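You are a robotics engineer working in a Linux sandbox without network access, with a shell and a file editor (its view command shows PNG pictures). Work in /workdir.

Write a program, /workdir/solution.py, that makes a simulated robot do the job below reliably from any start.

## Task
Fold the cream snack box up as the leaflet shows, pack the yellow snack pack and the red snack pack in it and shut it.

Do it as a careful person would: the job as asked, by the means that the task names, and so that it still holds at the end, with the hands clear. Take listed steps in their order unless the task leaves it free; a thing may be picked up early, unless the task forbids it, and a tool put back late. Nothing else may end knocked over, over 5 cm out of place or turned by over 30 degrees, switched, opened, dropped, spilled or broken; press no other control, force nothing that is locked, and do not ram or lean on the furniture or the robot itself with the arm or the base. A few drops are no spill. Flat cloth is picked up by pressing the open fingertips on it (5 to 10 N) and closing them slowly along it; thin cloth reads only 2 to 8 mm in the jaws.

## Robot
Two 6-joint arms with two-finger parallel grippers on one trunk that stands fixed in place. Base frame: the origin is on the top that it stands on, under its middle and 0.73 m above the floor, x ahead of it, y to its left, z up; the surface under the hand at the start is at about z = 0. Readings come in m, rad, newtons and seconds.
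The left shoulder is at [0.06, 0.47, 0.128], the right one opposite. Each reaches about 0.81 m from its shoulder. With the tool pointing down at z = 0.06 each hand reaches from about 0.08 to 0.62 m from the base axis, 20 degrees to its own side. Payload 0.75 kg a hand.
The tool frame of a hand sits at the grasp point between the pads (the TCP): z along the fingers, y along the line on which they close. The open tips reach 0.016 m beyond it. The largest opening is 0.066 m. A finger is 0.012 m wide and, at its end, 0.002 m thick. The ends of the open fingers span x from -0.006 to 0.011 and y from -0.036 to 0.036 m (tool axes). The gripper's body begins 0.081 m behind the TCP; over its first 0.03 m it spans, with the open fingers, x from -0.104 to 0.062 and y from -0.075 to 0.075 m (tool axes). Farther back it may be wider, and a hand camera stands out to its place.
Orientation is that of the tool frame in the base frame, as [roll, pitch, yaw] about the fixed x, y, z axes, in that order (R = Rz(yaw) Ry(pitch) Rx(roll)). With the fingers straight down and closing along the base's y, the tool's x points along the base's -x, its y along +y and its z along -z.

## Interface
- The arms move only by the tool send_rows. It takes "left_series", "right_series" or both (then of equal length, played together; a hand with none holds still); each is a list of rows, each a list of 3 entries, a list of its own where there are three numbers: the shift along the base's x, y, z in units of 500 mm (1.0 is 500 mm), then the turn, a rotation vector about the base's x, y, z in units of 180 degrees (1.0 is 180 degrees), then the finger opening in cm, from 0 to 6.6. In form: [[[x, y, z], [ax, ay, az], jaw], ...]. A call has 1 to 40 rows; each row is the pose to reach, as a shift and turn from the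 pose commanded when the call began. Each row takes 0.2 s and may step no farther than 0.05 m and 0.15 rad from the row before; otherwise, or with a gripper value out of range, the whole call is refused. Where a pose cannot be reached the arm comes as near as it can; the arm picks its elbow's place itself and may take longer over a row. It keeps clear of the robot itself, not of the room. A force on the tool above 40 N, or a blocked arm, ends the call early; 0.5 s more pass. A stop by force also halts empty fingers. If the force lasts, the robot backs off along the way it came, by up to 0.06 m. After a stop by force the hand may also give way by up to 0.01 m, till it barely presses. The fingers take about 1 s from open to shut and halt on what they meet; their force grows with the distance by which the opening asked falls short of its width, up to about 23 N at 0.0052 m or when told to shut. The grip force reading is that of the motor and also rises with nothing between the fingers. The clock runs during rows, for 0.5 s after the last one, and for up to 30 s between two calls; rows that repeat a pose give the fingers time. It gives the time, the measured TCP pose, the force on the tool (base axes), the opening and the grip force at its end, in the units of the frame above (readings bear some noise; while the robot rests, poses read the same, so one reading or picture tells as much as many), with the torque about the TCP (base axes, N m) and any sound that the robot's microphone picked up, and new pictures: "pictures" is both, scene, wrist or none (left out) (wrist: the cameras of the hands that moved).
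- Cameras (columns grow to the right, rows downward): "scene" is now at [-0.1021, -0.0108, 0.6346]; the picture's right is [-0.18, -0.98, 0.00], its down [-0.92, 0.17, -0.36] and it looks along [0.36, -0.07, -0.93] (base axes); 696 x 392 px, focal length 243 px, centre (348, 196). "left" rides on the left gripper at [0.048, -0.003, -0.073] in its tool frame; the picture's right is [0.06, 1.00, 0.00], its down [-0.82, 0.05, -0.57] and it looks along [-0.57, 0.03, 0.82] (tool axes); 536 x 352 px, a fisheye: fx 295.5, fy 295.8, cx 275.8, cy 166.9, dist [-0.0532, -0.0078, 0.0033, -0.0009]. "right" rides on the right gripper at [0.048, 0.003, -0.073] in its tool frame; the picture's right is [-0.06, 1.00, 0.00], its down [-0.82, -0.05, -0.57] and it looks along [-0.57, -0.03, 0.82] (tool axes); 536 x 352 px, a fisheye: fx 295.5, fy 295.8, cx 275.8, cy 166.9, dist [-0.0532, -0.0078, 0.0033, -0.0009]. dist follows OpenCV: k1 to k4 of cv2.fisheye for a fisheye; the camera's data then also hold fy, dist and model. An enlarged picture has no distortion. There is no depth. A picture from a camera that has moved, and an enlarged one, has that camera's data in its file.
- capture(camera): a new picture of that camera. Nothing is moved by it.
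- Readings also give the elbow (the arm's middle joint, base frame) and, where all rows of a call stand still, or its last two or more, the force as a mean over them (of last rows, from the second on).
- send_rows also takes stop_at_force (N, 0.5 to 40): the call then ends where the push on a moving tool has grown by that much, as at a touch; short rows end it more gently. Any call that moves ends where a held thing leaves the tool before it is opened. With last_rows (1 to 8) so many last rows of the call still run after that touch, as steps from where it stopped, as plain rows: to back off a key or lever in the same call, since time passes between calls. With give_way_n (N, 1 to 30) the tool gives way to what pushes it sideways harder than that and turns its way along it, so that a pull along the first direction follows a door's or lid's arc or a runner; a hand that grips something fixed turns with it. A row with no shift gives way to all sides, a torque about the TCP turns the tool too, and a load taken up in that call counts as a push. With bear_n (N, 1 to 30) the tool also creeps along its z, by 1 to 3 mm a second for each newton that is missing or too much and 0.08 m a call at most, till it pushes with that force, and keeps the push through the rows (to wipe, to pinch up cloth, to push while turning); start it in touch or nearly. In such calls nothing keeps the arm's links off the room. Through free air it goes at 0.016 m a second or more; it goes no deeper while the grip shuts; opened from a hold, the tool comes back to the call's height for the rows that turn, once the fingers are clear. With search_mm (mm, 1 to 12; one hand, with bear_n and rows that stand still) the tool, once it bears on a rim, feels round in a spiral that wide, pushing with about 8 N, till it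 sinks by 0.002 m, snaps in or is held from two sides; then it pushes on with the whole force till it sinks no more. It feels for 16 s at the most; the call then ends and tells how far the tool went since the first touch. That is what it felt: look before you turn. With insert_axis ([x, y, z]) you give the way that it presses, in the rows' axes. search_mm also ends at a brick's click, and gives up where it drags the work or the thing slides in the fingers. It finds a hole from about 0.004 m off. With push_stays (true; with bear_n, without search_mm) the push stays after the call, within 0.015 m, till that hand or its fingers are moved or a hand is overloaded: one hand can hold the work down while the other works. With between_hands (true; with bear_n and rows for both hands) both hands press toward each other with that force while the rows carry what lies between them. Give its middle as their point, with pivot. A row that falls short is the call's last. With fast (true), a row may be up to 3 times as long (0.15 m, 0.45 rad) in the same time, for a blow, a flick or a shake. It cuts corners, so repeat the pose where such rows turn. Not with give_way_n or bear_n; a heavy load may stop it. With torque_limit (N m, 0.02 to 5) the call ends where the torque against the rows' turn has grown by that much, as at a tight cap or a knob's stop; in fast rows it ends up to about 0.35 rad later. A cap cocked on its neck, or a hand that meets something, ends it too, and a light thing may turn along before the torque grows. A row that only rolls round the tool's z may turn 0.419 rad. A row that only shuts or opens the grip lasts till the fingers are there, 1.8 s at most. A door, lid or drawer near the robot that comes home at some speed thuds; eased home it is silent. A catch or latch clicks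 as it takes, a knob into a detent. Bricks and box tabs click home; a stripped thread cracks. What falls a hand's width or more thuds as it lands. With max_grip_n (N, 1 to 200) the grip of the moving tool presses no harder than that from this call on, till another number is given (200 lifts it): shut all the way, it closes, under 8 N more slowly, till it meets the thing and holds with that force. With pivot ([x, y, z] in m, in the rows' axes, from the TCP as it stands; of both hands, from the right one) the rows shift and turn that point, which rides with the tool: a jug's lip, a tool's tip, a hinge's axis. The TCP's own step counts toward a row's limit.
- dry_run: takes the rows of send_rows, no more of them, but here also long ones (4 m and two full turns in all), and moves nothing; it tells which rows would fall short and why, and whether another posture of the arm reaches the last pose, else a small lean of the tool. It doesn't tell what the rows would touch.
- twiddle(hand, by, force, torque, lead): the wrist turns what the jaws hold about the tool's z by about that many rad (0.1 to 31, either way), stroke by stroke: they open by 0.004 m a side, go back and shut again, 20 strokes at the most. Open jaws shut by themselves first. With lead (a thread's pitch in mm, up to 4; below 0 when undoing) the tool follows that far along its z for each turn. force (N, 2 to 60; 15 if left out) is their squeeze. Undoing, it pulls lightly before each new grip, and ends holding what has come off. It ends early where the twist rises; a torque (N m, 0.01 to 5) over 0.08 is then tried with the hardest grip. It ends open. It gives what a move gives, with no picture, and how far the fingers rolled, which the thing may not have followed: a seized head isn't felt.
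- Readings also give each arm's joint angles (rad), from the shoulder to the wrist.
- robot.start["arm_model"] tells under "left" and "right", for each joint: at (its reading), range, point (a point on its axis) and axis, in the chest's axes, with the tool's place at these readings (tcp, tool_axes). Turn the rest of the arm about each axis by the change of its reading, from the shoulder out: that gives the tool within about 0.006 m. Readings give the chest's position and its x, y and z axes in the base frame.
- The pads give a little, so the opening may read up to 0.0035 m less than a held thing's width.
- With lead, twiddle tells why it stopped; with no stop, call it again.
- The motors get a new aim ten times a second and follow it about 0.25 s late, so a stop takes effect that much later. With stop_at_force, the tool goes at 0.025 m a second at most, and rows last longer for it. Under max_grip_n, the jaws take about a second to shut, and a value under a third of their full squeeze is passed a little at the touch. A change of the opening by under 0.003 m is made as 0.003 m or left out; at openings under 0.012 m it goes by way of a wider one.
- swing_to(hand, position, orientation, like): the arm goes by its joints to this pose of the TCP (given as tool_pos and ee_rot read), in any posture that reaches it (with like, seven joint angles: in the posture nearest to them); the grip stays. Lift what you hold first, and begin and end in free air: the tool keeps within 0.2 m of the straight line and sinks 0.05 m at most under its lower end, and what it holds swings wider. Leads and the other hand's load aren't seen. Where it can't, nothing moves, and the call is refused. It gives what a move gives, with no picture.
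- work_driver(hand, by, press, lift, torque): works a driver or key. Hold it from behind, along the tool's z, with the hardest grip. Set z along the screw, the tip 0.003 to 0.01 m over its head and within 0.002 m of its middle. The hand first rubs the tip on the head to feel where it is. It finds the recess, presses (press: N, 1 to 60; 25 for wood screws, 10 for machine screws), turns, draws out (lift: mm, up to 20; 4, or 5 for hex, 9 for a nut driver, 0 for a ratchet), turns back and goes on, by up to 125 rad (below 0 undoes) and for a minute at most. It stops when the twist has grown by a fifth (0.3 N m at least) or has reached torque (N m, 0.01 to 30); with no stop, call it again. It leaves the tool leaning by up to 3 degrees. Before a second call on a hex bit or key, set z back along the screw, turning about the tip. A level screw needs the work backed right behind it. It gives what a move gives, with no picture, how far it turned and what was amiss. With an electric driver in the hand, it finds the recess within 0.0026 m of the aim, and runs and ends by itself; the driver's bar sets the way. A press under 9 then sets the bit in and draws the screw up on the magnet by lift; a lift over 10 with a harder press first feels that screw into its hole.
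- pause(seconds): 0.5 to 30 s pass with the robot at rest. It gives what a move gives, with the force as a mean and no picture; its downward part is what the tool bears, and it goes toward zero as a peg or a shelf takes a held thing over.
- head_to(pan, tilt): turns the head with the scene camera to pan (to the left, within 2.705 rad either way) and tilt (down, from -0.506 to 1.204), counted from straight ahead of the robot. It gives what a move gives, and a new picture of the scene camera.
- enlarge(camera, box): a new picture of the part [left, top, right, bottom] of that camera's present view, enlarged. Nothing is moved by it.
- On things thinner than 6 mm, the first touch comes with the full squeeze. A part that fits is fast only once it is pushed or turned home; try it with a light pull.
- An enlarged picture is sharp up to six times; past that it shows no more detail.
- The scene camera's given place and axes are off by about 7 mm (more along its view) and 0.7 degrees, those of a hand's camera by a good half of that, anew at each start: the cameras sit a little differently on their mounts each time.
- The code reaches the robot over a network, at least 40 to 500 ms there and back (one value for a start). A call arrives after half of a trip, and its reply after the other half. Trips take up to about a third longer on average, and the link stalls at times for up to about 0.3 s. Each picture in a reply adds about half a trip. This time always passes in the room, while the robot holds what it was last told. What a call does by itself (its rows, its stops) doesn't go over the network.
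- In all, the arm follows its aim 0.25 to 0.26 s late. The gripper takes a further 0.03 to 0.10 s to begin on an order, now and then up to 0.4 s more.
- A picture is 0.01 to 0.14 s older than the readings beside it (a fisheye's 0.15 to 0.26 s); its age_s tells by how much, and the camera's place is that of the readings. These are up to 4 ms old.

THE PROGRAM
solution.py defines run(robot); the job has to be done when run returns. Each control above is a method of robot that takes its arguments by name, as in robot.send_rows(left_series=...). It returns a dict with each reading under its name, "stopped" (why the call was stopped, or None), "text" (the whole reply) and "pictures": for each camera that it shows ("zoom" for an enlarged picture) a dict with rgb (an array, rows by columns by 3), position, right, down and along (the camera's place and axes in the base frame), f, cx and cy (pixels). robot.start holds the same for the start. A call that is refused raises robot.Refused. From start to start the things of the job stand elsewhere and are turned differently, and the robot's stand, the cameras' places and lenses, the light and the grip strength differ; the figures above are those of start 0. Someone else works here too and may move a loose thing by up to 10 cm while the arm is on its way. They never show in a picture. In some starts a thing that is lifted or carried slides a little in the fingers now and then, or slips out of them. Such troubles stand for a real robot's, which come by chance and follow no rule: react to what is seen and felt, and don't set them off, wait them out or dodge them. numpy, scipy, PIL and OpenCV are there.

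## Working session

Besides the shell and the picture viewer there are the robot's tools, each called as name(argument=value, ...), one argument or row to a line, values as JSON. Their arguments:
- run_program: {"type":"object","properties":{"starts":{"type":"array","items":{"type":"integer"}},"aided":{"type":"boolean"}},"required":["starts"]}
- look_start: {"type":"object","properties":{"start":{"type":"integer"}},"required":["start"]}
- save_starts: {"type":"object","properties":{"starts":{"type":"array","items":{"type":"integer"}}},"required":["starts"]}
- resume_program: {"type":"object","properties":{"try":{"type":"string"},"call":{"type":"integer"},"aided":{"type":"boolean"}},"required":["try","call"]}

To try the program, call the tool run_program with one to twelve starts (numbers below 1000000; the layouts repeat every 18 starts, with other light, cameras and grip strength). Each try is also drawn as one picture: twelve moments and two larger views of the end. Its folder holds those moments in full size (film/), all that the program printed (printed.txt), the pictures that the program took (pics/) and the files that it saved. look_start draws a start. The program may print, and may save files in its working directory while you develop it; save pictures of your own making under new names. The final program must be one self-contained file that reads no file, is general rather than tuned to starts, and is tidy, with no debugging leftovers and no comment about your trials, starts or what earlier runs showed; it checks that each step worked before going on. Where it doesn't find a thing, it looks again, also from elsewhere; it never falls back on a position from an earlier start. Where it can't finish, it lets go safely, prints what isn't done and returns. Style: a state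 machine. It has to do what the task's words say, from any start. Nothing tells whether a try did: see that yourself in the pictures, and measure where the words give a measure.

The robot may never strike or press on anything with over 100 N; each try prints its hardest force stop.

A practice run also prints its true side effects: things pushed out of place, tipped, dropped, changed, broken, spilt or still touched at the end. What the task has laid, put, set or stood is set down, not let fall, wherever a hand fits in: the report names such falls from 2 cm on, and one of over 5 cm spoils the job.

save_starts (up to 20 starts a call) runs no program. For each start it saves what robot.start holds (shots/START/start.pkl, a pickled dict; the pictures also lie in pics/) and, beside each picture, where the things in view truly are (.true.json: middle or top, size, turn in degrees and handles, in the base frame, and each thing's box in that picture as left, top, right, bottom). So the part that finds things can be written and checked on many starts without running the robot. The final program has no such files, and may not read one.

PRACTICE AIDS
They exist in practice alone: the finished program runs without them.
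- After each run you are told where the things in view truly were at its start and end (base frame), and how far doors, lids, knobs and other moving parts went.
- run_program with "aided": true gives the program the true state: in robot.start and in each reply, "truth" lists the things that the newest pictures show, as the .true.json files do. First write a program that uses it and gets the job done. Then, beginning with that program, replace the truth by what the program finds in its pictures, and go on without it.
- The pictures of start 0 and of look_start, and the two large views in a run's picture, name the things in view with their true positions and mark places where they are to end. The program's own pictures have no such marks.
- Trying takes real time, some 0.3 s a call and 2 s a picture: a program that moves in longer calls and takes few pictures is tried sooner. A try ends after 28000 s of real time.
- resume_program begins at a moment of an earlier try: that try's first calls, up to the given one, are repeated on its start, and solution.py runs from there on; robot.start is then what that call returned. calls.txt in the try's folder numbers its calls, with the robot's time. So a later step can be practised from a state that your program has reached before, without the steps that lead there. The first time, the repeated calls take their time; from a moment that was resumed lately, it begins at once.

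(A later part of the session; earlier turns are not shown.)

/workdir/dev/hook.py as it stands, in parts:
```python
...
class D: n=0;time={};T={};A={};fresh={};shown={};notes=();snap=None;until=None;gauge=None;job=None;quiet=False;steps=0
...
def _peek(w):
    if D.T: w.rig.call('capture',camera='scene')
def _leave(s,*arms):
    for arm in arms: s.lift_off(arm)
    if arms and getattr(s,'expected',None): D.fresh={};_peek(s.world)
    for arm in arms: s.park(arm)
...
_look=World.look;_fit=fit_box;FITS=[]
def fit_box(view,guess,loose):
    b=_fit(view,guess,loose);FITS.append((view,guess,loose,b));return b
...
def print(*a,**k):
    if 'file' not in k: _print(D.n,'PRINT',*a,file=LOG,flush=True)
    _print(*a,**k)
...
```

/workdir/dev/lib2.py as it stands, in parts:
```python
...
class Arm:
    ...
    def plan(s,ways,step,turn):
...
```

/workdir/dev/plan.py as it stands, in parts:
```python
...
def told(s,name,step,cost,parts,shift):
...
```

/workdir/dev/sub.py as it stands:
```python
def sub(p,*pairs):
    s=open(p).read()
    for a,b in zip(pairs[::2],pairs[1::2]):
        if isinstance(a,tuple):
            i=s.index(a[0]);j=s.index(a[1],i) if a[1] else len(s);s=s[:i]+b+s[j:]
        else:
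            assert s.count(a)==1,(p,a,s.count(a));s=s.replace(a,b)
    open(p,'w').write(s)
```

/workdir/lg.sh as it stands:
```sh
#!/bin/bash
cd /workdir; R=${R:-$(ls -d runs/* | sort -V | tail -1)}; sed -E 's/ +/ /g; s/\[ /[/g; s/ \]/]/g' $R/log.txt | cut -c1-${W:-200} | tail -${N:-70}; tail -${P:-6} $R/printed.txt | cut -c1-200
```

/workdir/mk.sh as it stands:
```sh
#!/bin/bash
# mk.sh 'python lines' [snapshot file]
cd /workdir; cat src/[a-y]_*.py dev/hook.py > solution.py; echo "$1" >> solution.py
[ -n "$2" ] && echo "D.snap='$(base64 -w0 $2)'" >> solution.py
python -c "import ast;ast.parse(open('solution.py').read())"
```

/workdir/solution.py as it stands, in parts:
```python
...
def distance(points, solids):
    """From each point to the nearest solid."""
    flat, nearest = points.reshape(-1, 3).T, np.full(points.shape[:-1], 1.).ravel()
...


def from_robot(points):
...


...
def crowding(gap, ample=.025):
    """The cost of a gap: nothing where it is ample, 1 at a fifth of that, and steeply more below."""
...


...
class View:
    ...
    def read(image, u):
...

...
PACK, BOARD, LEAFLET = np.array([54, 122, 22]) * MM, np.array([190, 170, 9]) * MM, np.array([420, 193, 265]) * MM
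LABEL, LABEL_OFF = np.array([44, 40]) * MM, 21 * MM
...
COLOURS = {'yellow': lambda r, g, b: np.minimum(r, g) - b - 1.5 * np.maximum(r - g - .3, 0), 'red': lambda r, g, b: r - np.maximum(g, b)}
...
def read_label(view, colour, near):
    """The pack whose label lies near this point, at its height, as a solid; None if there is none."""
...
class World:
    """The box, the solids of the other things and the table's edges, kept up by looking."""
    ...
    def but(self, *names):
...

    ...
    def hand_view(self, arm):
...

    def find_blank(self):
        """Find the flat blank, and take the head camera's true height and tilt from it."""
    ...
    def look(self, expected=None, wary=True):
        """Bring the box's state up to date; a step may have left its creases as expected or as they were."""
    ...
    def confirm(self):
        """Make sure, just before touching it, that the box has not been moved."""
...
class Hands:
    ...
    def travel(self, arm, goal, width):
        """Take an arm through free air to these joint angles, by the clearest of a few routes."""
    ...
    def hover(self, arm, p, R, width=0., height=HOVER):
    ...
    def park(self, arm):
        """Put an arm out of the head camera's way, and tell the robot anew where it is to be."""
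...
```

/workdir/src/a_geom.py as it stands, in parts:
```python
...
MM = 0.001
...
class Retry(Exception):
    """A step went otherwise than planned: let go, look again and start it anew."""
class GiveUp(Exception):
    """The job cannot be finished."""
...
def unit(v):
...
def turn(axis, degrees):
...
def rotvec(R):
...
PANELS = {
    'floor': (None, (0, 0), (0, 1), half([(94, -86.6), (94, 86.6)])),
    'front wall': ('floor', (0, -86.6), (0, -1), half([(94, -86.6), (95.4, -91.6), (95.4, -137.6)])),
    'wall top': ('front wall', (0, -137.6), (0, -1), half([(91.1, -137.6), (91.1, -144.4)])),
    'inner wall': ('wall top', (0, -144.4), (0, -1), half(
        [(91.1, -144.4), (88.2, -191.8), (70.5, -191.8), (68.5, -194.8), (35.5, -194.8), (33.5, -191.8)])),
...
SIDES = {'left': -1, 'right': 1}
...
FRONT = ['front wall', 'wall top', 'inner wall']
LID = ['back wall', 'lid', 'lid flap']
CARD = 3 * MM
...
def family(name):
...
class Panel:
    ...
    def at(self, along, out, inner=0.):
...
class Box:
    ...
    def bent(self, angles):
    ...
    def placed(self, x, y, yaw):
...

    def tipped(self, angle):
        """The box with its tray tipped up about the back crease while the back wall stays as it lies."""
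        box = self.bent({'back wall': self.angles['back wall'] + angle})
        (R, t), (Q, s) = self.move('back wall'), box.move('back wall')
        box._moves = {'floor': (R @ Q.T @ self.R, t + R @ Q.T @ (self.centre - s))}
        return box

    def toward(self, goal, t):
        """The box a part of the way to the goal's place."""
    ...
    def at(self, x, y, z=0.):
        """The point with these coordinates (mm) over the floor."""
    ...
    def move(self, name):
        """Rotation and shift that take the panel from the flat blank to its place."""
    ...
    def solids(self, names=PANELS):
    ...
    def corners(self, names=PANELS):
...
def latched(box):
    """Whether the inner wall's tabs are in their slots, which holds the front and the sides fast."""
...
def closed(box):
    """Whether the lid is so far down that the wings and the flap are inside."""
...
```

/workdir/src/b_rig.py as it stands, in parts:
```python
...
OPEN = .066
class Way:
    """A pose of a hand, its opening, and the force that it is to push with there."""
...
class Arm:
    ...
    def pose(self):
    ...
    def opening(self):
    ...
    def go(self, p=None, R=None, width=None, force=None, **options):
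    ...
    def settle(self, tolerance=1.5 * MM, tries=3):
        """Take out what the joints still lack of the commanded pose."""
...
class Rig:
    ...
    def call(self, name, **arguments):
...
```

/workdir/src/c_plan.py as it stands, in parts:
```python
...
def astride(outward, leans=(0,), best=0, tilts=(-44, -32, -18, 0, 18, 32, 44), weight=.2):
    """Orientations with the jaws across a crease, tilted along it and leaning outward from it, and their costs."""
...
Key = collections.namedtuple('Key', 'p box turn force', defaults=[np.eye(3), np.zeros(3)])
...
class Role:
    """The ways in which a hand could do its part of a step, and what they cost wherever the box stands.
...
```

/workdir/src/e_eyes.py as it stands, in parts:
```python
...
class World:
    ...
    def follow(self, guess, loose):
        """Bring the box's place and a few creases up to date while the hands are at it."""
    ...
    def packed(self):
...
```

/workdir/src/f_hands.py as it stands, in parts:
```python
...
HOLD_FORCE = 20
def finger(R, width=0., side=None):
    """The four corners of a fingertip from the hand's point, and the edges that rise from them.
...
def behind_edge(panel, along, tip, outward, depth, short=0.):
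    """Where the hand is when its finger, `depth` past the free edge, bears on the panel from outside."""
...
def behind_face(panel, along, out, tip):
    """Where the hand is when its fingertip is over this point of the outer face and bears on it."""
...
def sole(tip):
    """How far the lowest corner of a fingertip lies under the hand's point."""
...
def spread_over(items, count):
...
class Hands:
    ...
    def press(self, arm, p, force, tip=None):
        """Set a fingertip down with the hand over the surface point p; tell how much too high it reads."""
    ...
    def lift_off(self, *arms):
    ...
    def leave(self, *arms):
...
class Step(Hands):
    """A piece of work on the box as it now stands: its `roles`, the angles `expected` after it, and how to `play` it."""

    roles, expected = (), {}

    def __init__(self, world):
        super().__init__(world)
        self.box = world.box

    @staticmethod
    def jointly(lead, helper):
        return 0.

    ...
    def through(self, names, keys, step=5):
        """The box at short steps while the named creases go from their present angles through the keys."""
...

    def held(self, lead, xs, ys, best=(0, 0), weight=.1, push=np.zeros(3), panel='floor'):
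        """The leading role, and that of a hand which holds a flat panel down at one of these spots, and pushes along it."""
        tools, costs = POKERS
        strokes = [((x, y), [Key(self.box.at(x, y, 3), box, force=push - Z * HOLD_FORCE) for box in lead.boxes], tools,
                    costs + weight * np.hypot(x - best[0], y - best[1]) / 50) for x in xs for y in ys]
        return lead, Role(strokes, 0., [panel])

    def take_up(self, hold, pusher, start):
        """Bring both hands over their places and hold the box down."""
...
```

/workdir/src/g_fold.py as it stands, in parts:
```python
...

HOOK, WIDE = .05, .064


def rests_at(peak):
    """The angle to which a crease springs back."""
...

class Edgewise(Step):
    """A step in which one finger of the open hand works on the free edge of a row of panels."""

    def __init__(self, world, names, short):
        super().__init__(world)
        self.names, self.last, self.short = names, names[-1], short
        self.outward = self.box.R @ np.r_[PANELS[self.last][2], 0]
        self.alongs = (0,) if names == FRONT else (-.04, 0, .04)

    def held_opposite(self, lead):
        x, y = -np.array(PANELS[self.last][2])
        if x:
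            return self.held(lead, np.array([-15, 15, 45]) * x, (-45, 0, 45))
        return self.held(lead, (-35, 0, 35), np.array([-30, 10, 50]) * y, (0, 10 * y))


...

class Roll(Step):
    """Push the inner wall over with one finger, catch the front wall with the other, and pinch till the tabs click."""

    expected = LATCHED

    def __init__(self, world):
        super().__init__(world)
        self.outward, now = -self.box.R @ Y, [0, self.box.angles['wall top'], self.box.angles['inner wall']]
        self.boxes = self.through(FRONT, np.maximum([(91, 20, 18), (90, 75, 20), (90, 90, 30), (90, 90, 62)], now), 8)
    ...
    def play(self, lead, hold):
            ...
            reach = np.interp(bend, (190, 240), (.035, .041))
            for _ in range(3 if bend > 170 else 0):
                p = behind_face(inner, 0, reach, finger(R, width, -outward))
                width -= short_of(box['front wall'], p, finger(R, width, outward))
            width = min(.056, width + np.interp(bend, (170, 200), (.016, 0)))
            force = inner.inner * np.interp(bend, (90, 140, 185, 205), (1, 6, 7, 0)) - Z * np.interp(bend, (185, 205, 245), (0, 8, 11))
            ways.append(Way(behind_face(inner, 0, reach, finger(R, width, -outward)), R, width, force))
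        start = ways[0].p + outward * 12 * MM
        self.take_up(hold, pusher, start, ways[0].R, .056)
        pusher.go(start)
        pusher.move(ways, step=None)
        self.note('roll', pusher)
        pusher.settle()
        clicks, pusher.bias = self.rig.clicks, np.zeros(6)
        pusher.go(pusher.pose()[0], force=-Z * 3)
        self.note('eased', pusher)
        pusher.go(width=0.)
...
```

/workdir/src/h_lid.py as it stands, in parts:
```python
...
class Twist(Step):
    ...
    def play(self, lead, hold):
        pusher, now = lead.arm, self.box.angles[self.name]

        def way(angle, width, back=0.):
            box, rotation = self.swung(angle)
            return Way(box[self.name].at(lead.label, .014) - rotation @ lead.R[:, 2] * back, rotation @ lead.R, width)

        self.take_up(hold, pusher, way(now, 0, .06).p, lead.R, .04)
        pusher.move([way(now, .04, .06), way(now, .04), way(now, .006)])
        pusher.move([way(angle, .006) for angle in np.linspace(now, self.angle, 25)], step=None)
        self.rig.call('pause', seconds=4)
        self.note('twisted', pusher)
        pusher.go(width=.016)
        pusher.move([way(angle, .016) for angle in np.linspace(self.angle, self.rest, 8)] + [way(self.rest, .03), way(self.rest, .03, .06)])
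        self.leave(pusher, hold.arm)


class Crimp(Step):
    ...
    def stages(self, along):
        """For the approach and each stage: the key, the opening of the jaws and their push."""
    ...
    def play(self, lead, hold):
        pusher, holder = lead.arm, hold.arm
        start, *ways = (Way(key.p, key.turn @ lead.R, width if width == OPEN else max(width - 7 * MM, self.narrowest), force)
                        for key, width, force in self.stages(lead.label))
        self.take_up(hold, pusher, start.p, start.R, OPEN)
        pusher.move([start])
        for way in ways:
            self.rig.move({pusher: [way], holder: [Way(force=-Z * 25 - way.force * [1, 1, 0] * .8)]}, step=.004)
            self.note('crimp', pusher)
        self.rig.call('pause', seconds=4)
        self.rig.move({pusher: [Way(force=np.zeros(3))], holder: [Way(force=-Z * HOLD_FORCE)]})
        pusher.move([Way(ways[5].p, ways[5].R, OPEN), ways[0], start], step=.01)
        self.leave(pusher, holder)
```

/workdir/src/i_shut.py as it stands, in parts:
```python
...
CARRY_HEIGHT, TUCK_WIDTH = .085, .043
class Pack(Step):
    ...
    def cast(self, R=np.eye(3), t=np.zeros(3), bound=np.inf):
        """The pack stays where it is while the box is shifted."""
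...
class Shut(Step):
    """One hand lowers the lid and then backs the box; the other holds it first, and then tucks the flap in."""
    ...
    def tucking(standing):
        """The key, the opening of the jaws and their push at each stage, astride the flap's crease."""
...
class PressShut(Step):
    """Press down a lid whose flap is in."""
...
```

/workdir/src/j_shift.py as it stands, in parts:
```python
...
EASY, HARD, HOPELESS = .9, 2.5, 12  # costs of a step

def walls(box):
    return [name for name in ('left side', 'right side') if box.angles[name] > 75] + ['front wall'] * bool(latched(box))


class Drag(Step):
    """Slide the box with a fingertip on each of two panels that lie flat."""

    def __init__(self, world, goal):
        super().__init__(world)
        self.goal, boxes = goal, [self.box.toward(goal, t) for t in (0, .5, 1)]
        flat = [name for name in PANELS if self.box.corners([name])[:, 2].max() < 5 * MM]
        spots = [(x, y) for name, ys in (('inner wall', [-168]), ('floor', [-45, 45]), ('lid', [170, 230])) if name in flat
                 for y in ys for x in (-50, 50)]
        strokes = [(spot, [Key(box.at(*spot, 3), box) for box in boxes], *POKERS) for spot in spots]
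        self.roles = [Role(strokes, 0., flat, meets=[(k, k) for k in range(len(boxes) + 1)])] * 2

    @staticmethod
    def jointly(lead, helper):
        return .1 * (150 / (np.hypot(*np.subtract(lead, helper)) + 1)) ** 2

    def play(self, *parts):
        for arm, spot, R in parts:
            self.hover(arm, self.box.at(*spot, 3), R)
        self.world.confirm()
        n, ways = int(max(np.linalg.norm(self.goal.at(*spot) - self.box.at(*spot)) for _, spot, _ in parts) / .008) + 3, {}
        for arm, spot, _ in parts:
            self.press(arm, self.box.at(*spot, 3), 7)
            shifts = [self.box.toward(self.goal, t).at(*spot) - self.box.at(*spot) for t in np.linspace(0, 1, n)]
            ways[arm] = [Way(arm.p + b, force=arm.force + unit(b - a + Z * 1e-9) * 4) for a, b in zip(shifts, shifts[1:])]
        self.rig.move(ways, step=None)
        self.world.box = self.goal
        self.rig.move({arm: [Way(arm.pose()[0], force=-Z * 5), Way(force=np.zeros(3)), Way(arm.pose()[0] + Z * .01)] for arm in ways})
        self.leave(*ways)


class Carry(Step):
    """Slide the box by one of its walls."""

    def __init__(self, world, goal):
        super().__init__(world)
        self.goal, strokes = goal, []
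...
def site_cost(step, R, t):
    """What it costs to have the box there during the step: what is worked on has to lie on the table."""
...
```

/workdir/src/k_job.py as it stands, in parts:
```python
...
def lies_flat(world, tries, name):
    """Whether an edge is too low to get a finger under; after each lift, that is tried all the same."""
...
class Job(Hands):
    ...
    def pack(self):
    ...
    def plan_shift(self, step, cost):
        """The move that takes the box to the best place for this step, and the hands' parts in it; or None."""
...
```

```bash
cd /workdir; for s in 14 1 2 3; do echo == $s; R=runs/077_start$s N=400 W=110 P=0 ./lg.sh | grep -v '^\S* \(crimp\|tuck\|pushed\|lift\|hooked\|raise\|jam\|held\|roll\|eased\|pinch\|rocked\)' | grep -A1 -E ' (Lift|Raise) (I|LS|RS)' | grep -v '^--' | sed -E 's/@.*//' | paste - - | cut -c1-110; done; R=runs/077_start3 N=400 W=150 P=0 ./lg.sh | grep -B4 -A6 '!!' | head -40
```

```text
== 14
107 Drag for Lift RS to 120,200,-7 9.3 l[0 0] r[0 0]	124 look RW0(-4) 
124 Lift RS 0.1 l[-1 0] r[-1 6]	144 look RS8 
144 Raise RS 0.1 l[-1 -3] r[-1 6]	176 look RS88 RF-19 RB-19 
176 Carry for Lift LS to 145,190,25 2.7 l[0 0]	189 look 
189 Lift LS 0.2 l[1 0] r[2 5]	TEXT 197 left hand out of reach, approached as far as the arm can: row 3 (row 3:
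216 Carry for Raise LS to 155,165,22 3.2 l[0 0]	231 look 
231 Raise LS 0.1 l[3 -3] r[2 5]	257 look 
257 Lift LS 0.6 l[1 -3] r[-1 6]	279 look LS8 
279 Raise LS 0.6 l[3 -3] r[2 5]	311 look LS89 LF-19 LB-19 
492 Lift I 0.0 r[0 1] l[0 0]	512 look I-1(4) 
512 Raise I 0.1 r[0 3] l[-2 -2]	533 look 
533 Raise I 0.1 r[0 3] l[-2 -2]	554 look 
554 Lift I 0.0 r[0 1] l[0 0]	574 look 
574 Raise I 0.1 r[0 3] l[-2 -2]	595 look T7(2) I-2(4) 
595 Raise I 0.1 r[0 3] l[-2 -2]	616 look F49 T10(2) I1(11) 
== 1
114 Lift LS 0.1 r[1 0] l[1 5]	!! 122 stopped in row 3 (left hand): the force on the tool passed its limit at 4
135 Raise LS 0.1 r[3 0] l[-1 3]	159 look LS90 LF-24 LB-24 
159 Carry for Lift RS to 194,-124,160 48.6 r[0 0]	174 look 
174 Lift RS 0.1 r[-1 -3] l[-1 3]	196 look RS9 
196 Raise RS 0.1 r[-1 -3] l[1 5]	222 look RS91 RF-28 RB-28 
345 Lift I 0.0 l[0 1] r[0 0]	365 look I-0(7) 
365 Raise I 0.1 l[0 3] r[2 -2]	386 look T6(2) I-2(3) 
386 Raise I 0.1 l[0 3] r[2 -2]	407 look F39(41) T26(12) I1(13) 
== 2
110 Lift LS 0.1 r[1 0] l[1 5]	130 look LS9 
130 Raise LS 0.1 r[3 0] l[1 3]	156 look LS88 LF-18 LB-18 
156 Carry for Lift RS to 180,-189,159 50.2 r[0 0]	174 look 
174 Lift RS 0.1 r[-1 0] l[-2 5]	196 look RS9 
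196 Raise RS 0.1 r[-3 -3] l[-2 5]	231 look RS88 RF-15 RB-15 
375 Lift I 0.2 l[0 1] r[0 0]	395 look 
395 Raise I 0.6 l[-5 1] r[2 -2]	416 look F46 T16(9) I1(9) 
== 3
115 Lift LS 0.3 r[1 0] l[0 6]	136 look LS9 
136 Raise LS 0.5 r[3 0] l[-2 3]	167 look LS91 LF-27 LB-27 
167 Carry for Lift RS to 145,-184,147 18.1 r[0 0]	179 look 
179 Lift RS 0.1 r[-1 0] l[0 6]	!! 189 stopped in row 3 (left hand): the force on the tool passed its limit at 
203 Raise RS 0.1 r[-3 -3] l[0 6]	231 look RS88 RF-14 RB-14 
735 Lift I 0.7 l[0 1] r[0 0]	757 look RS89 
757 Raise I 0.9 l[0 1] r[-1 -3]	779 look 
779 Lift I 0.8 l[0 1] r[0 0]	801 look F5 T9 I8 
801 Raise I 0.8 l[0 3] r[-1 -3]	822 look F49 
167 look LS91 LF-27 LB-27 @101,-194,147 e6,-10,-0.2 0.99 
167 Carry for Lift RS to 145,-184,147 18.1 r[0 0]
179 look @143,-185,148 e6,-11,-0.9 0.99 
179 Lift RS 0.1 r[-1 0] l[0 6]
!! 189 stopped in row 3 (left hand): the force on the tool passed its limit at 40 N (the readings are from after the 
189 PRINT While raising the sides: stopped in row 3 (left hand): the force on the tool passed its limit at 40 N (the readings are from after the stop)
203 look @148,-186,150 e6,-10,-0.9 0.97 
203 Raise RS 0.1 r[-3 -3] l[0 6]
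231 look RS88 RF-14 RB-14 @151,-186,150 e5,-11,-0.0 0.97 
231 Ear RB 0.1 r[-1 -1] l[0 6]
253 look RS79 RB88 @151,-186,150 e5,-11,-0.0 0.94 
253 Ear LB 0.1 r[2 2] l[-2 3]
!! 260 stopped in row 19 (right hand): the force on the tool passed its limit at 43 N (the readings are from after th
260 PRINT While folding the ears in: stopped in row 19 (right hand): the force on the tool passed its limit at 43 N (the readings are from after the s
273 look LB19 @142,-163,151 e6,-11,0.0 0.94 
273 Ear LB 0.1 r[2 2] l[-1 3]
!! 280 stopped in row 17 (right hand): the force on the tool passed its limit at 44 N (the readings are from after th
280 PRINT While folding the ears in: stopped in row 17 (right hand): the force on the tool passed its limit at 44 N (the readings are from after the s
293 look LB22 @133,-141,151 e6,-11,-0.9 0.94 
293 Ear LB 0.1 r[1 0] l[0 3]
!! 300 stopped in row 16 (right hand): the force on the tool passed its limit at 41 N (the readings are from after th
300 PRINT While folding the ears in: stopped in row 16 (right hand): the force on the tool passed its limit at 41 N (the readings are from after the s
313 look LB26 @126,-118,152 e6,-10,-0.1 0.92 
313 Ear LB 0.6 r[1 0] l[0 3]
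!! 320 stopped in row 15 (right hand): the force on the tool passed its limit at 42 N (the readings are from after th
320 PRINT While folding the ears in: stopped in row 15 (right hand): the force on the tool passed its limit at 42 N (the readings are from after the s
333 look LB27 @128,-100,152 e7,-11,-0.7 0.95 
333 Carry for Ear LB to 120,-139,143 1.6 r[0 0]
347 look RS84(81) @119,-141,143 e6,-11,-0.8 0.94 
347 Ear LB 0.1 r[0 0] l[-1 6]
!! 355 stopped in row 15 (right hand): the force on the tool passed its limit at 42 N (the readings are from after th
355 PRINT While folding the ears in: stopped in row 15 (right hand): the force on the tool passed its limit at 42 N (the readings are from after the s
369 look RS86(81) @114,-119,143 e7,-11,-0.5 0.94 
369 Ear LB 0.8 r[1 0] l[0 3]
!! 377 stopped in row 15 (right hand): the force on the tool passed its limit at 42 N (the readings are from after th
377 PRINT While folding the ears in: stopped in row 15 (right hand): the force on the tool passed its limit at 42 N (the readings are from after the s
391 look @119,-103,142 e7,-11,-0.2 0.94 
391 Carry for Ear LB to 130,-124,148 1.5 r[0 0]
404 look RS88(83) @130,-125,148 e6,-10,-0.3 0.94 
404 Ear LB 0.1 r[1 0] l[0 3]
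```

```bash
cd /workdir; cat > dev/ed1.py <<'EOF'
from sub import sub
sub('src/a_geom.py',('    def tipped(self, angle):','        box._moves'),'''    def tipped(self, wall, angle):
        """The box with its tray tipped up about this wall's crease, while the wall stays as it lies."""
        box = self.bent({wall: self.angles[wall] + angle})
        (R, t), (Q, s) = self.move(wall), box.move(wall)
''')
sub('src/f_hands.py',"push=np.zeros(3), panel='floor'):","push=np.zeros(3), panels=('floor',)):",
 'holds a flat panel down','holds flat card down',"Role(strokes, 0., [panel])","Role(strokes, 0., panels)",
 '''    roles, expected = (), {}
''','''    roles, expected, movable = (), {}, True
''')
sub('src/g_fold.py',('class Edgewise(Step):','class Roll(Step):'),'''def walls(box):
    return [name for name in ('left side', 'right side') if box.angles[name] > 75] + ['front wall'] * bool(latched(box))


class Raise(Step):
    """Carry the free edge of a row of panels up and over through the key angles, with one finger of the open hand.

    The finger pushes across the last panel with a force that `pushes` gives by the whole bend, and at first
    `edgewise` too, so that friction takes a low edge along. With `jam` it goes on where ears are in the way.
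    """

    def __init__(self, world, names, keys, expected, pushes, edgewise, leans, hold=3, short=0., jam=0, step=5):
        super().__init__(world)
        self.names, self.expected, self.boxes = names, expected, self.through(names, keys, step)
        self.pushes, self.edgewise, self.hold, self.short, self.jam = pushes, edgewise, hold, short, jam
        last, (x, y) = names[-1], PANELS[names[-1]][2]
        self.outward, boxes = self.box.R @ [x, y, 0], spread_over(self.boxes, 4)
        forces = [self.force(box) for box in boxes[:-1]] + [boxes[-1][last].inner * max(jam, *pushes[1])]
        strokes = [(along, [Key(box[last].at(along, box[last].high[1] - .01) + self.outward * (gap - HOOK / 2), box, force=force)
                            for box, gap, force in zip(boxes, (.02, .008, .004, 0), forces)], *astride(self.outward, leans, leans[1]))
                   for along in ((0,) if names == FRONT else (-.04, 0, .04))]
        spots = (np.array([15, -15, -45]) * x, (-45, 0, 45)) if x else ((-35, 0, 35), np.array([30, -10, -50]) * y)
        self.roles = self.held(Role(strokes, HOOK, family(names[0])), *spots, (0, -10 * y), push=self.outward * edgewise * COUNTER)

    def force(self, box):
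        panel, bend = box[self.names[-1]], box.bend(self.names)
        return (panel.inner * np.interp(bend, *self.pushes) * np.interp(bend - self.box.bend(self.names), (0, 20), (.25, 1))
                - panel.out * np.interp(bend, (25, 45, 100), (self.edgewise, min(self.edgewise, 11), 0)))

    def play(self, lead, hold):
        pusher, outward, edge, last = lead.arm, self.outward, self.box[self.names[-1]], self.boxes[-1]
        tip, rise = finger(lead.R, HOOK, outward), np.zeros(3)
        first = np.clip(edge.at(0, edge.high[1] - self.short, -CARD / 2)[2], 0, 16 * MM)

        def way(box, load=1.):
            depth = np.interp(box.bend(self.names), (45, 75), (first, 16 * MM))
            return Way(behind_edge(box[self.names[-1]], lead.label, tip, outward, depth, self.short) + rise, force=self.force(box) * load)

        def push(ways):
            self.rig.move({pusher: ways, hold.arm: [Way(force=-Z * HOLD_FORCE - way.force * [COUNTER, COUNTER, 0]) for way in ways]}, step=None)

        low = first < 14 * MM
        start = way(self.box).p + outward * (10 if low else 18) * MM
        self.take_up(hold, pusher, Way(start, lead.R, HOOK))
        if low:
            rise = Z * self.press(pusher, start * [1, 1, 0], 6, tip)
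        else:
            pusher.go(start)
        push([Way(way(self.box).p + outward * gap, force=-outward * self.edgewise * part - Z * down * low)
              for gap, part, down in ((5 * MM, .3, 4), (0, .8, 3), (0, 1, 2))])
        self.note('hooked', pusher)
        for part in np.array_split(self.boxes, 2):
            push([way(box) for box in part])
            self.note('raise', pusher)
        if self.jam:
            goal = way(last)
            pusher.go(force=unit(goal.force) * self.jam)
            for _ in range(10):
                if (pusher.pose()[0] - goal.p) @ unit(goal.force) > 2 * MM:
                    break
                self.rig.call('pause', seconds=.5)
            pusher.move([goal])
        self.rig.call('pause', seconds=self.hold)
        self.note('held', pusher)
        push([way(last.bent({name: last.angles[name] * part for name in self.names}), load) for part, load in np.linspace((1, .6), (.45, 0), 10)])
        self.leave(pusher, hold.arm)


class ByWall(Step):
    """A step in which one hand pinches a standing wall and takes the tray through a row of poses."""

    def pinching(self, boxes, penalty):
        """The role of that hand; `penalty` gives the cost of pinching at a point."""
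        box, strokes = self.box, []
        for name, along in itertools.product(walls(box), (0, -.045, .045)):
            label, lean = (name, (along, .032, .0034 * (name == 'front wall'))), 90 - box.angles[name]
            tools, costs = astride(unit(-box[name].inner * [1, 1, 0]), (lean,), lean)
            strokes.append((label, self.keys(label, boxes), tools, costs + penalty(box[name].at(*label[1]), along)))
        touched = walls(box) + (['left front ear', 'right front ear'] + FRONT) * bool(latched(box))
        return Role(strokes, .02, touched, self.world.packed())

    def keys(self, label, boxes):
        name, grip = label
        return [Key(box[name].at(*grip), box, box.move('floor')[0] @ self.box.R.T) for box in boxes]

    def ways(self, lead, boxes):
        return [Way(key.p, key.turn @ lead.R) for key in self.keys(lead.label, boxes)]

    def over(self, lead):
        grip, = self.ways(lead, [self.box])
        return Way(grip.p, grip.R, .03)

    def pinch(self, lead):
        arm, grip = lead.arm, self.over(lead)
        arm.go(grip.p + Z * .025)
        arm.settle()
        arm.move([grip])
        arm.go(width=0.)
        if not .5 * MM < arm.opening() < 16 * MM:
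            raise Retry('the wall is not between the fingers')


class Tip(ByWall):
    """Start the fold of a wall that lies flat: hold it down and tip the tray up against it."""

    def __init__(self, world, name, angle):
        super().__init__(world)
        self.name, self.angle, self.expected = name, angle, {name: rests_at(angle - 4)}
        wall, y = self.box[name], 127 * PANELS[name][2][1]
        lead = self.pinching([self.box.tipped(name, t) for t in (0, 4, angle / 3, angle * 2 / 3, angle)] + [self.box.bent(self.expected)],
                             lambda p, _: (.07 / ((wall.origin - p) @ wall.out)) ** 4 / 2)
        self.roles = self.held(lead, (-25, 0, 25), (y,), (0, y), panels=family(name))

    def play(self, lead, hold):
        arm, rest = lead.arm, self.expected[self.name]

        def tip(start, end):
            angles = np.linspace(start, end, int(abs(end - start) / 3) + 2)[1:]
            arm.move(self.ways(lead, [self.box.tipped(self.name, t) for t in angles]), step=None, carrying=True)

        self.take_up(hold, arm, self.over(lead))
        self.pinch(lead)
        tip(0, self.angle)
        self.rig.call('pause', seconds=2)
        self.note('tipped', arm)
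        tip(self.angle, rest)
        self.lift_off(hold.arm)
        tip(rest, 0)
        arm.go(width=.024)
        self.leave(arm)


class Ear(Step):
    """Carry an ear round its upright crease, pushing low with the pad of a finger so that the side stays as it stands."""

    def __init__(self, world, name, angle):
        super().__init__(world)
        self.name, self.angle, self.expected = name, angle, {name: rests_at(angle)}
        side, end, _ = name.split()
        self.outward, keys = unit(-self.box.bent({name: 0})[name].inner * [1, 1, 0]), []
        for t, gap in zip(np.linspace(self.box.angles[name], angle, 4), (.018, .008, .014, .02)):
            box, facing = self.box.bent({name: t}), self.facing(t)
            keys.append(Key(box[name].at(0, .042, -gap) * [1, 1, 0] + Z * .016 - facing @ self.outward * WIDE / 2, box, facing, box[name].inner * 4))
        self.roles = self.held(Role([(None, keys, *astride(self.outward, (8, 16), 8))], WIDE, [name, f'{side} side']),
                               np.array([20, -15, -50]) * SIDES[side], np.array([-40, 5, 50]) * (1 if end == 'front' else -1), weight=.05)

    def facing(self, angle):
        """The turn with which the hand follows the ear, as long as a push on its upper edge would wedge it fast."""
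        return turn(Z, np.sign(self.box[self.name].along[2]) * np.clip(angle, -10, 55))

    def play(self, lead, hold):
        pusher, name, now = lead.arm, self.name, self.box.angles[self.name]

        def way(angle, force):
            panel, R = self.box.bent({name: angle})[name], self.facing(angle) @ lead.R
            tip, slant = finger(R, WIDE, self.facing(angle) @ self.outward), R[:, 2] @ panel.out / -R[2, 2]
            p = behind_face(panel, -np.sign(panel.along[2]) * 13 * MM, np.clip(.042 + .014 * slant, .03, .05), tip)
            return Way(p + Z * max(0, 11 * MM + sole(tip) - p[2]), R, WIDE, panel.inner * force)

        start = way(now, 0)
        start.p = start.p - self.box[name].inner * 12 * MM
        self.take_up(hold, pusher, start)
        pusher.move([start])
        pusher.move([way(t, np.interp(t, (now, now + 20, self.angle + 1), (0, 1.5, 4.5))) for t in np.linspace(now, self.angle, 24)], step=None)
        self.rig.call('pause', seconds=5)
        self.note('held', pusher)
        pusher.move([way(t, 0) for t in np.linspace(self.angle, 60, 10)], step=None)
        self.leave(pusher, hold.arm)


''','HOOK, WIDE = .05, .064\n','HOOK, WIDE = .05, .064\nCOUNTER = .4  # the part of a push that the holding hand pushes back\n',
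"self.take_up(hold, pusher, start, ways[0].R, .056)","self.take_up(hold, pusher, Way(start, ways[0].R, .056))",
"self.take_up(hold, pusher, way(now, 0, .06).p, lead.R, .04)","self.take_up(hold, pusher, way(now, .04, .06))",
"self.take_up(hold, pusher, start.p, start.R, OPEN)","self.take_up(hold, pusher, start)")

sub('src/h_lid.py') if False else None
EOF
cd /workdir; grep -n "class Roll" src/*.py; grep -n "class Twist\|class Crimp" src/*.py
```

```text
src/g_fold.py:158:class Roll(Step):
src/h_lid.py:18:class Twist(Step):
src/h_lid.py:56:class Crimp(Step):
```

```bash
cd /workdir; python - <<'EOF'
s=open('dev/ed1.py').read()
s=s.replace('''0, .056))",
"self.take_up(hold, pusher, way(now, 0, .06).p''','''0, .056))")
sub('src/h_lid.py',"self.take_up(hold, pusher, way(now, 0, .06).p''').replace("sub('src/h_lid.py') if False else None\n","")
s=s.replace('''force=-outward * self.edgewise * part - Z * down * low)
              for gap, part, down in ((5 * MM, .3, 4), (0, .8, 3), (0, 1, 2))])''','''force=self.force(self.box) * part - Z * 4 * low)
              for gap, part in ((5 * MM, .3), (0, .8), (0, 1))])''')
s+='''
sub('src/i_shut.py',"CARRY_HEIGHT, TUCK_WIDTH = .085, .043\\n","""CARRY_HEIGHT, TUCK_WIDTH = .085, .043
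PACK_RIM = np.array(list(itertools.product((-.5, .5), np.linspace(-.5, .5, 5), (-.5, .5)))) * PACK
""",
("        for x, angle in itertools.product(xs,","        self.roles = Role(strokes, PACK[0]"),"""        solids = self.box.solids(family('back wall')) + world.but('board', *COLOURS)

        def risk(label):
            at = np.array([key.p + PACK_RIM @ (key.turn @ axes).T for key in self.keys(centre, *label, 13)[1:-1]])
            return crowding(min(distance(at, solids).min(), from_robot(at).min())) + label[2] + abs(label[1]) / 900

        for x, angle in itertools.product(xs, (least, least - 180, least + 180)):
            cost, label = min((risk(label), label) for label in itertools.product([x], [angle], (0, .1, .2, .3)))
            strokes.append((label, self.keys(centre, *label, 5), tools, costs + cost))
""",
("    def keys(self, centre, x, angle):","class Shut"),"""    def keys(self, centre, x, angle, detour, count):
        \\"\\"\\"From the grip up, across in a bow that leads away from the lid, and down.\\"\\"\\"
        grip, goal, bow = centre - Z * 2 * MM, self.box.at(x, 12, 12), -self.box.R @ Y * 2 * detour
        across = [Key((grip + (goal - grip) * t + bow * t * (1 - t)) * [1, 1, 0] + Z * CARRY_HEIGHT, self.box, turn(Z, angle * t))
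                  for t in np.linspace(0, 1, count)]
        return [Key(grip, self.box), *across, Key(goal, self.box, turn(Z, angle))]

    def play(self, lead):
        (x, angle, detour), arm, (centre, axes, _) = lead.label, lead.arm, self.world.things[self.colour][0]
        self.hover({arm: Way(centre, lead.R, OPEN)}, .045)
        arm.settle()
        self.world.confirm()
        seen = read_label(self.world.hand_view(arm)[0], self.colour, centre + axes @ [0, -LABEL_OFF, PACK[2] / 2])
        turned = np.degrees(rotvec(seen[1] @ axes.T)[2]) if seen else 0
        if not seen or np.linalg.norm(seen[0] - centre) > .015 or abs(turned) > 10:
            raise Retry(f'the {self.colour} snack pack is not where it was')
        self.note('seen %s %.1f' % ((seen[0] - centre) * 1e3, turned), arm)
        grip, *carried, laid = (Way(key.p, key.turn @ turn(Z, turned) @ lead.R) for key in self.keys(seen[0], x, angle - turned, detour, 9))
        arm.go(grip.p + Z * .025, grip.R)
        arm.settle(MM)
        arm.go(grip.p)
        arm.go(width=0., max_grip_n=14)
        if not self.holds(arm):
            raise Retry(f'the {self.colour} snack pack is not between the fingers')
        arm.bias = np.zeros(6)
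        try:
            arm.move(carried, step=.03, carrying=True)
            arm.settle()
            self.world.confirm()
            self.note('over', arm)
            self.lay(arm, laid)
        except Retry:
            if self.holds(arm):
                nearest = np.argmin([np.linalg.norm(way.p - arm.pose()[0]) for way in carried])
                arm.move(carried[nearest::-1], step=.03, carrying=True)
                self.lay(arm, grip)
            raise
        self.leave(arm)

    @staticmethod
    def holds(arm):
        return abs(arm.opening() - PACK[0]) < 6 * MM

    @staticmethod
    def lay(arm, way):
        arm.move([Way(way.p + Z * 8 * MM), Way(way.p, force=-Z * 3)], carrying=True)
        arm.go(width=.062, force=np.zeros(3), max_grip_n=200)


""",
"""        tucks = [key for key, *_ in self.tucking(self.box)]
""","""        slid = self.box.placed(*self.box.at(0, -18)[:2], self.box.yaw)  # the box gives way while it isn't held
        tucks = [key for key, *_ in self.tucking(slid)]
""","Key(self.box.at(0, 100, 30), tucks[4].box","Key(slid.at(0, 100, 30), tucks[4].box",
"""        self.hover(holder, spot, pinch.R, .03)
        self.hover(pusher, start, ways[0].R)
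""","""        self.hover({holder: Way(spot, pinch.R, .03), pusher: Way(start, ways[0].R)})
""",
("        def stages():","        back, behind = world.box.R"),"""        def stages(guess):
            world.follow(guess, LID[1:])
            if np.linalg.norm(world.box.centre - self.box.centre) > .045 or world.box.angles['lid'] < 35:
                raise Retry('the lid has not come down')
            return [Way(key.p, key.turn @ world.box.R @ self.box.R.T @ tuck.R, width, force) for key, width, force in self.tucking(world.box)]

        first, second, *_ = stages(self.boxes[-1].bent({'lid': 48}).placed(*self.box.at(0, -10)[:2], self.box.yaw))
        self.hover({holder: first}, .04)
        holder.move([first, second], step=.01)
        self.note('astride', holder)
        _, _, *rest = stages(world.box.bent({'lid': 62, 'lid flap': world.box.angles['lid flap'] + 4}))
""","behind_face(world.box.bent({'back wall': 90})['back wall'], 0, .03","behind_face(world.box['back wall'], 0, .03",
"        world.box = world.box.bent(self.expected)\\n","        world.box = world.box.bent(dict(zip(LID, (50, 45, 70))))  # as it stands if it springs open\\n",
"    expected = Shut.expected\\n","    expected, movable = Shut.expected, False\\n",
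"self.hover(lead.arm, self.spot, lead.R)","self.hover({lead.arm: Way(self.spot, lead.R)})")

sub('src/j_shift.py',("def walls(box):","class Drag"),"",
"[Key(box.at(*spot, 3), box) for box in boxes]","[Key(box.at(*spot, 3), box, force=-Z * 7) for box in boxes]",
("        for arm, spot, R in parts:","        self.world.confirm()"),"        self.hover({arm: Way(self.box.at(*spot, 3), R) for arm, spot, R, _ in parts})\\n",
"for _, spot, _ in parts)","for _, spot, *_ in parts)","for arm, spot, _ in parts:","for arm, spot, *_ in parts:",
("class Carry(Step):","def box_gap"),"""class Carry(ByWall):
    \\"\\"\\"Slide the box by one of its walls.\\"\\"\\"

    def __init__(self, world, goal):
        super().__init__(world)
        self.goal = goal
        self.roles = self.pinching(self.slide(5), lambda _, along: 2 * abs(along)),

    def slide(self, count):
        return [self.box.toward(self.goal, t) for t in np.linspace(0, 1, count)]

    def play(self, lead):
        arm = lead.arm
        self.hover({arm: self.over(lead)})
        self.world.confirm()
        self.pinch(lead)
        self.world.box = self.goal
        arm.move(self.ways(lead, self.slide(16)[1:]), carrying=True)
        arm.settle()
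        arm.go(width=.024)
        self.leave(arm)


""",
"    low = step.box.corners(['floor', *lead.touched])","    low = step.box.corners(['floor', *lead.touched, *step.expected])")

sub('src/k_job.py',("def lies_flat","def ears_due"),"""def lies_flat(world, tries, wall):
    \\"\\"\\"Whether the fold of a wall has yet to be started; if that fails twice, it is raised all the same.\\"\\"\\"
    return world.box.angles[wall] < 7 and tries[Tip, wall] < tries[Raise, wall] + 2


def sides_due(world, tries):
    return {name: Raise(world, [name], [(149,)], {name: 88} | dict.fromkeys(family(name)[1:], -20), ((135, 148), (8, 10)),
                        20 if world.box.angles[name] < 5 else 12, (16, 8), hold=10, jam=20)
            for name in ('left side', 'right side') if world.box.angles[name] < 82 - 2 * min(tries[Raise, name], 4)}


""","Raise(world, [name], [(94 + 5 * n,)], ((0, 100), (4, 4)), .5, {name: 88})","Raise(world, [name], [(94 + 5 * n,)], {name: 88}, ((0,), (4,)), 11, (6, 16, -4), hold=.5)",
("def front_due","def wings_due"),"""def front_due(world, tries):
    name = 'front wall'
    if latched(world.box):
        return {}
    if lies_flat(world, tries, name):
        return {name: Tip(world, name, min(38 + 8 * tries[Tip, name], 60))}
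    if world.box.angles[name] < 30:
        return {name: Raise(world, FRONT, [(30, 8, 8), (60, 10, 12), (92, 12, 14)], dict(zip(FRONT, (49, 3, 6))), ((0, 100), (4, 4.5)),
                            7 + 3 * min(tries[Raise, name], 3), (16, 8, 26), short=2 * MM)}
    return {name: Roll(world)}


def back_due(world, tries):
    name = 'back wall'
    if world.box.angles[name] > 33 and world.box.bend(LID[:2]) > 52:
        return {}
    if lies_flat(world, tries, name):
        return {name: Tip(world, name, min(42 + 8 * tries[Tip, name], 60))}
    return {name: Raise(world, LID, [(92, 8, 0), (92, 45, 1)], dict(zip(LID, (42, 21, 0))), ((0, 100), (1.5, 2)),
                        4 + min(tries[Raise, name], 3), (26, 16), short=2 * MM, step=3)}


""",
("def lid_due","# ---------------------------------------------------------------- the state machine"),"""def lid_due(world, tries):
    if not closed(world.box):
        return {'lid': Shut(world)}
    return {'lid': PressShut(world)} if world.box.bend(LID[:2]) < 177 - 2 * tries[PressShut, 'lid'] else {}


""",
"back_due, 12,","back_due, 16,",
"self.state, self.pending, self.shifts = 'survey', {}, 0","self.state, self.pending, self.shifts, self.last = 'survey', {}, 0, None",
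"""        for arm in self.rig.arms:
            self.park(arm)
        self.world.find_blank()""","""        self.park()
        self.world.find_blank()""",
"self.travel(arm, q - arm.offset, OPEN)","self.travel({arm: (q - arm.offset, OPEN)})","                self.park(arm)\\n","                self.park()\\n",
("        plans = {name: (cost + site_cost","    def pack(self)"),"""        if self.last not in [(type(step), name) for name, step in steps.items()]:
            for arm in self.rig.arms:
                arm.tried.clear()
        plans = {name: (cost + step.movable * site_cost(step, np.eye(3), np.zeros(3)), parts)
                 for name, step in steps.items() for cost, parts in [step.cast(bound=HOPELESS)]}
        name = min(plans, key=lambda name: plans[name][0])
        step, (cost, parts) = steps[name], plans[name]
        shift = self.plan_shift(step, cost) if step.movable and cost > (EASY, HARD, HARD, np.inf)[self.shifts] else None
        self.told(name, step, cost, parts, shift)
        if not shift and cost >= HOPELESS:
            raise GiveUp('the hands cannot get at the box')
        self.last, self.shifts = (type(step), name), self.shifts + 1 if shift else 0
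        step, parts = shift or (step, parts)
        self.pending = step.expected
        for part in parts:
            part.arm.tried.append(part.q)
        step.play(*parts)
        self.tries[type(step), name] += 1
        self.world.look(step.expected)
        return self.state

""")
sub('src/g_fold.py',"*astride(self.outward, leans, leans[1]))","*astride(self.outward, leans, leans[0]))")
sub('src/k_job.py',"(16, 8), hold=10","(8, 16), hold=10")
sub('dev/hook.py',("def _leave(s,*arms):","Hands.leave=_leave"),"""def _leave(s,*arms):
    s.lift_off(*arms)
    if arms and getattr(s,'expected',None): D.fresh={};_peek(s.world)
    s.park()
""","def fit_box(view,guess,loose):\\n    b=_fit(view,guess,loose)","def fit_box(view,guess,loose,held=None):\\n    b=_fit(view,guess,loose,held)",
"def _logged(w,expected=None,wary=True):","def _logged(w,expected=None,*more,_look=_look):","_look(w,expected,wary)","_look(w,expected,*more)",
"World.look=_logged\\n","World.look=_logged\\n_follow=World.follow\\nWorld.follow=lambda w,g,l:_logged(w,{k:g.angles[k] for k in l},g,l,_look=lambda w,e,g,l:_follow(w,g,l))\\n",
"shifts=j.shifts,","shifts=j.shifts,last=None,")
sub('dev/plan.py',"s.side=side","s.side=side;s.offset=np.zeros(6);s.shift=np.zeros(3);s.tried=[]","for c in Lift,","for c in Tip,")
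'''
open('dev/ed1.py','w').write(s)
EOF
cp -r src /tmp/src_pre; cp dev/hook.py dev/plan.py /tmp/; PYTHONPATH=dev python dev/ed1.py && ./mk.sh "" && python -m pyflakes solution.py 2>&1 | head; export OMP_NUM_THREADS=1 OPENBLAS_NUM_THREADS=1; python - <<'EOF'
import glob,numpy as np
N={};O={}
exec(open('src/a_geom.py').read(),N);exec(open('old/src_ctx7/a_geom.py').read(),O)
q=np.array([.4,.3,1.3,.3,1.2,.5]);f=np.array([3.,-5,7])
print(N['spring']('left',q,f))
import inspect
print([k for k in O if k not in N]); print(O['jacobian']('left',q).T@f/O['JOINT_STIFFNESS'] if O['jacobian']('left',q).shape==(3,6) else O['jacobian']('left',q).shape)
b=N['Box'](.2,0.,.3,{'left side':90});t=b.tipped('front wall',40);print(t['front wall'].origin-b['front wall'].origin,t['front wall'].out,b['front wall'].out,t['lid flap'].origin)
EOF
```

```text
[-2.76316242e-02 -1.34816719e-02 -1.22173981e-02 -9.23628948e-03
 -6.51327491e-03  3.70074342e-18]
['jacobian']
(6, 6)
[2.77555756e-17 4.16333634e-17 4.77048956e-18] [ 2.95520207e-01 -9.55336489e-01  5.95529639e-17] [ 0.29552021 -0.95533649  0.        ] [0.13789181 0.20077888 0.25051592]Traceback (most recent call last):
  File "/workdir/dev/ed1.py", line 12, in <module>
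    sub('src/g_fold.py',('class Edgewise(Step):','class Roll(Step):'),'''def walls(box):
    ~~~^^^^^^^^^^^^^^^^^^^^^^^^^^^^^^^^^^^^^^^^^^^^^^^^^^^^^^^^^^^^^^^^^^^^^^^^^^^^^^^^^
        return [name for name in ('left side', 'right side') if box.angles[name] > 75] + ['front wall'] * bool(latched(box))
        ^^^^^^^^^^^^^^^^^^^^^^^^^^^^^^^^^^^^^^^^^^^^^^^^^^^^^^^^^^^^^^^^^^^^^^^^^^^^^^^^^^^^^^^^^^^^^^^^^^^^^^^^^^^^^^^^^^^^
    ...<170 lines>...
    "self.take_up(hold, pusher, way(now, 0, .06).p, lead.R, .04)","self.take_up(hold, pusher, way(now, .04, .06))",
    ^^^^^^^^^^^^^^^^^^^^^^^^^^^^^^^^^^^^^^^^^^^^^^^^^^^^^^^^^^^^^^^^^^^^^^^^^^^^^^^^^^^^^^^^^^^^^^^^^^^^^^^^^^^^^^^
    "self.take_up(hold, pusher, start.p, start.R, OPEN)","self.take_up(hold, pusher, start)")
    ^^^^^^^^^^^^^^^^^^^^^^^^^^^^^^^^^^^^^^^^^^^^^^^^^^^^^^^^^^^^^^^^^^^^^^^^^^^^^^^^^^^^^^^^^
  File "/workdir/dev/sub.py", line 7, in sub
    assert s.count(a)==1,(p,a,s.count(a));s=s.replace(a,b)
           ^^^^^^^^^^^^^
AssertionError: ('src/g_fold.py', 'self.take_up(hold, pusher, way(now, 0, .06).p, lead.R, .04)', 0)
```

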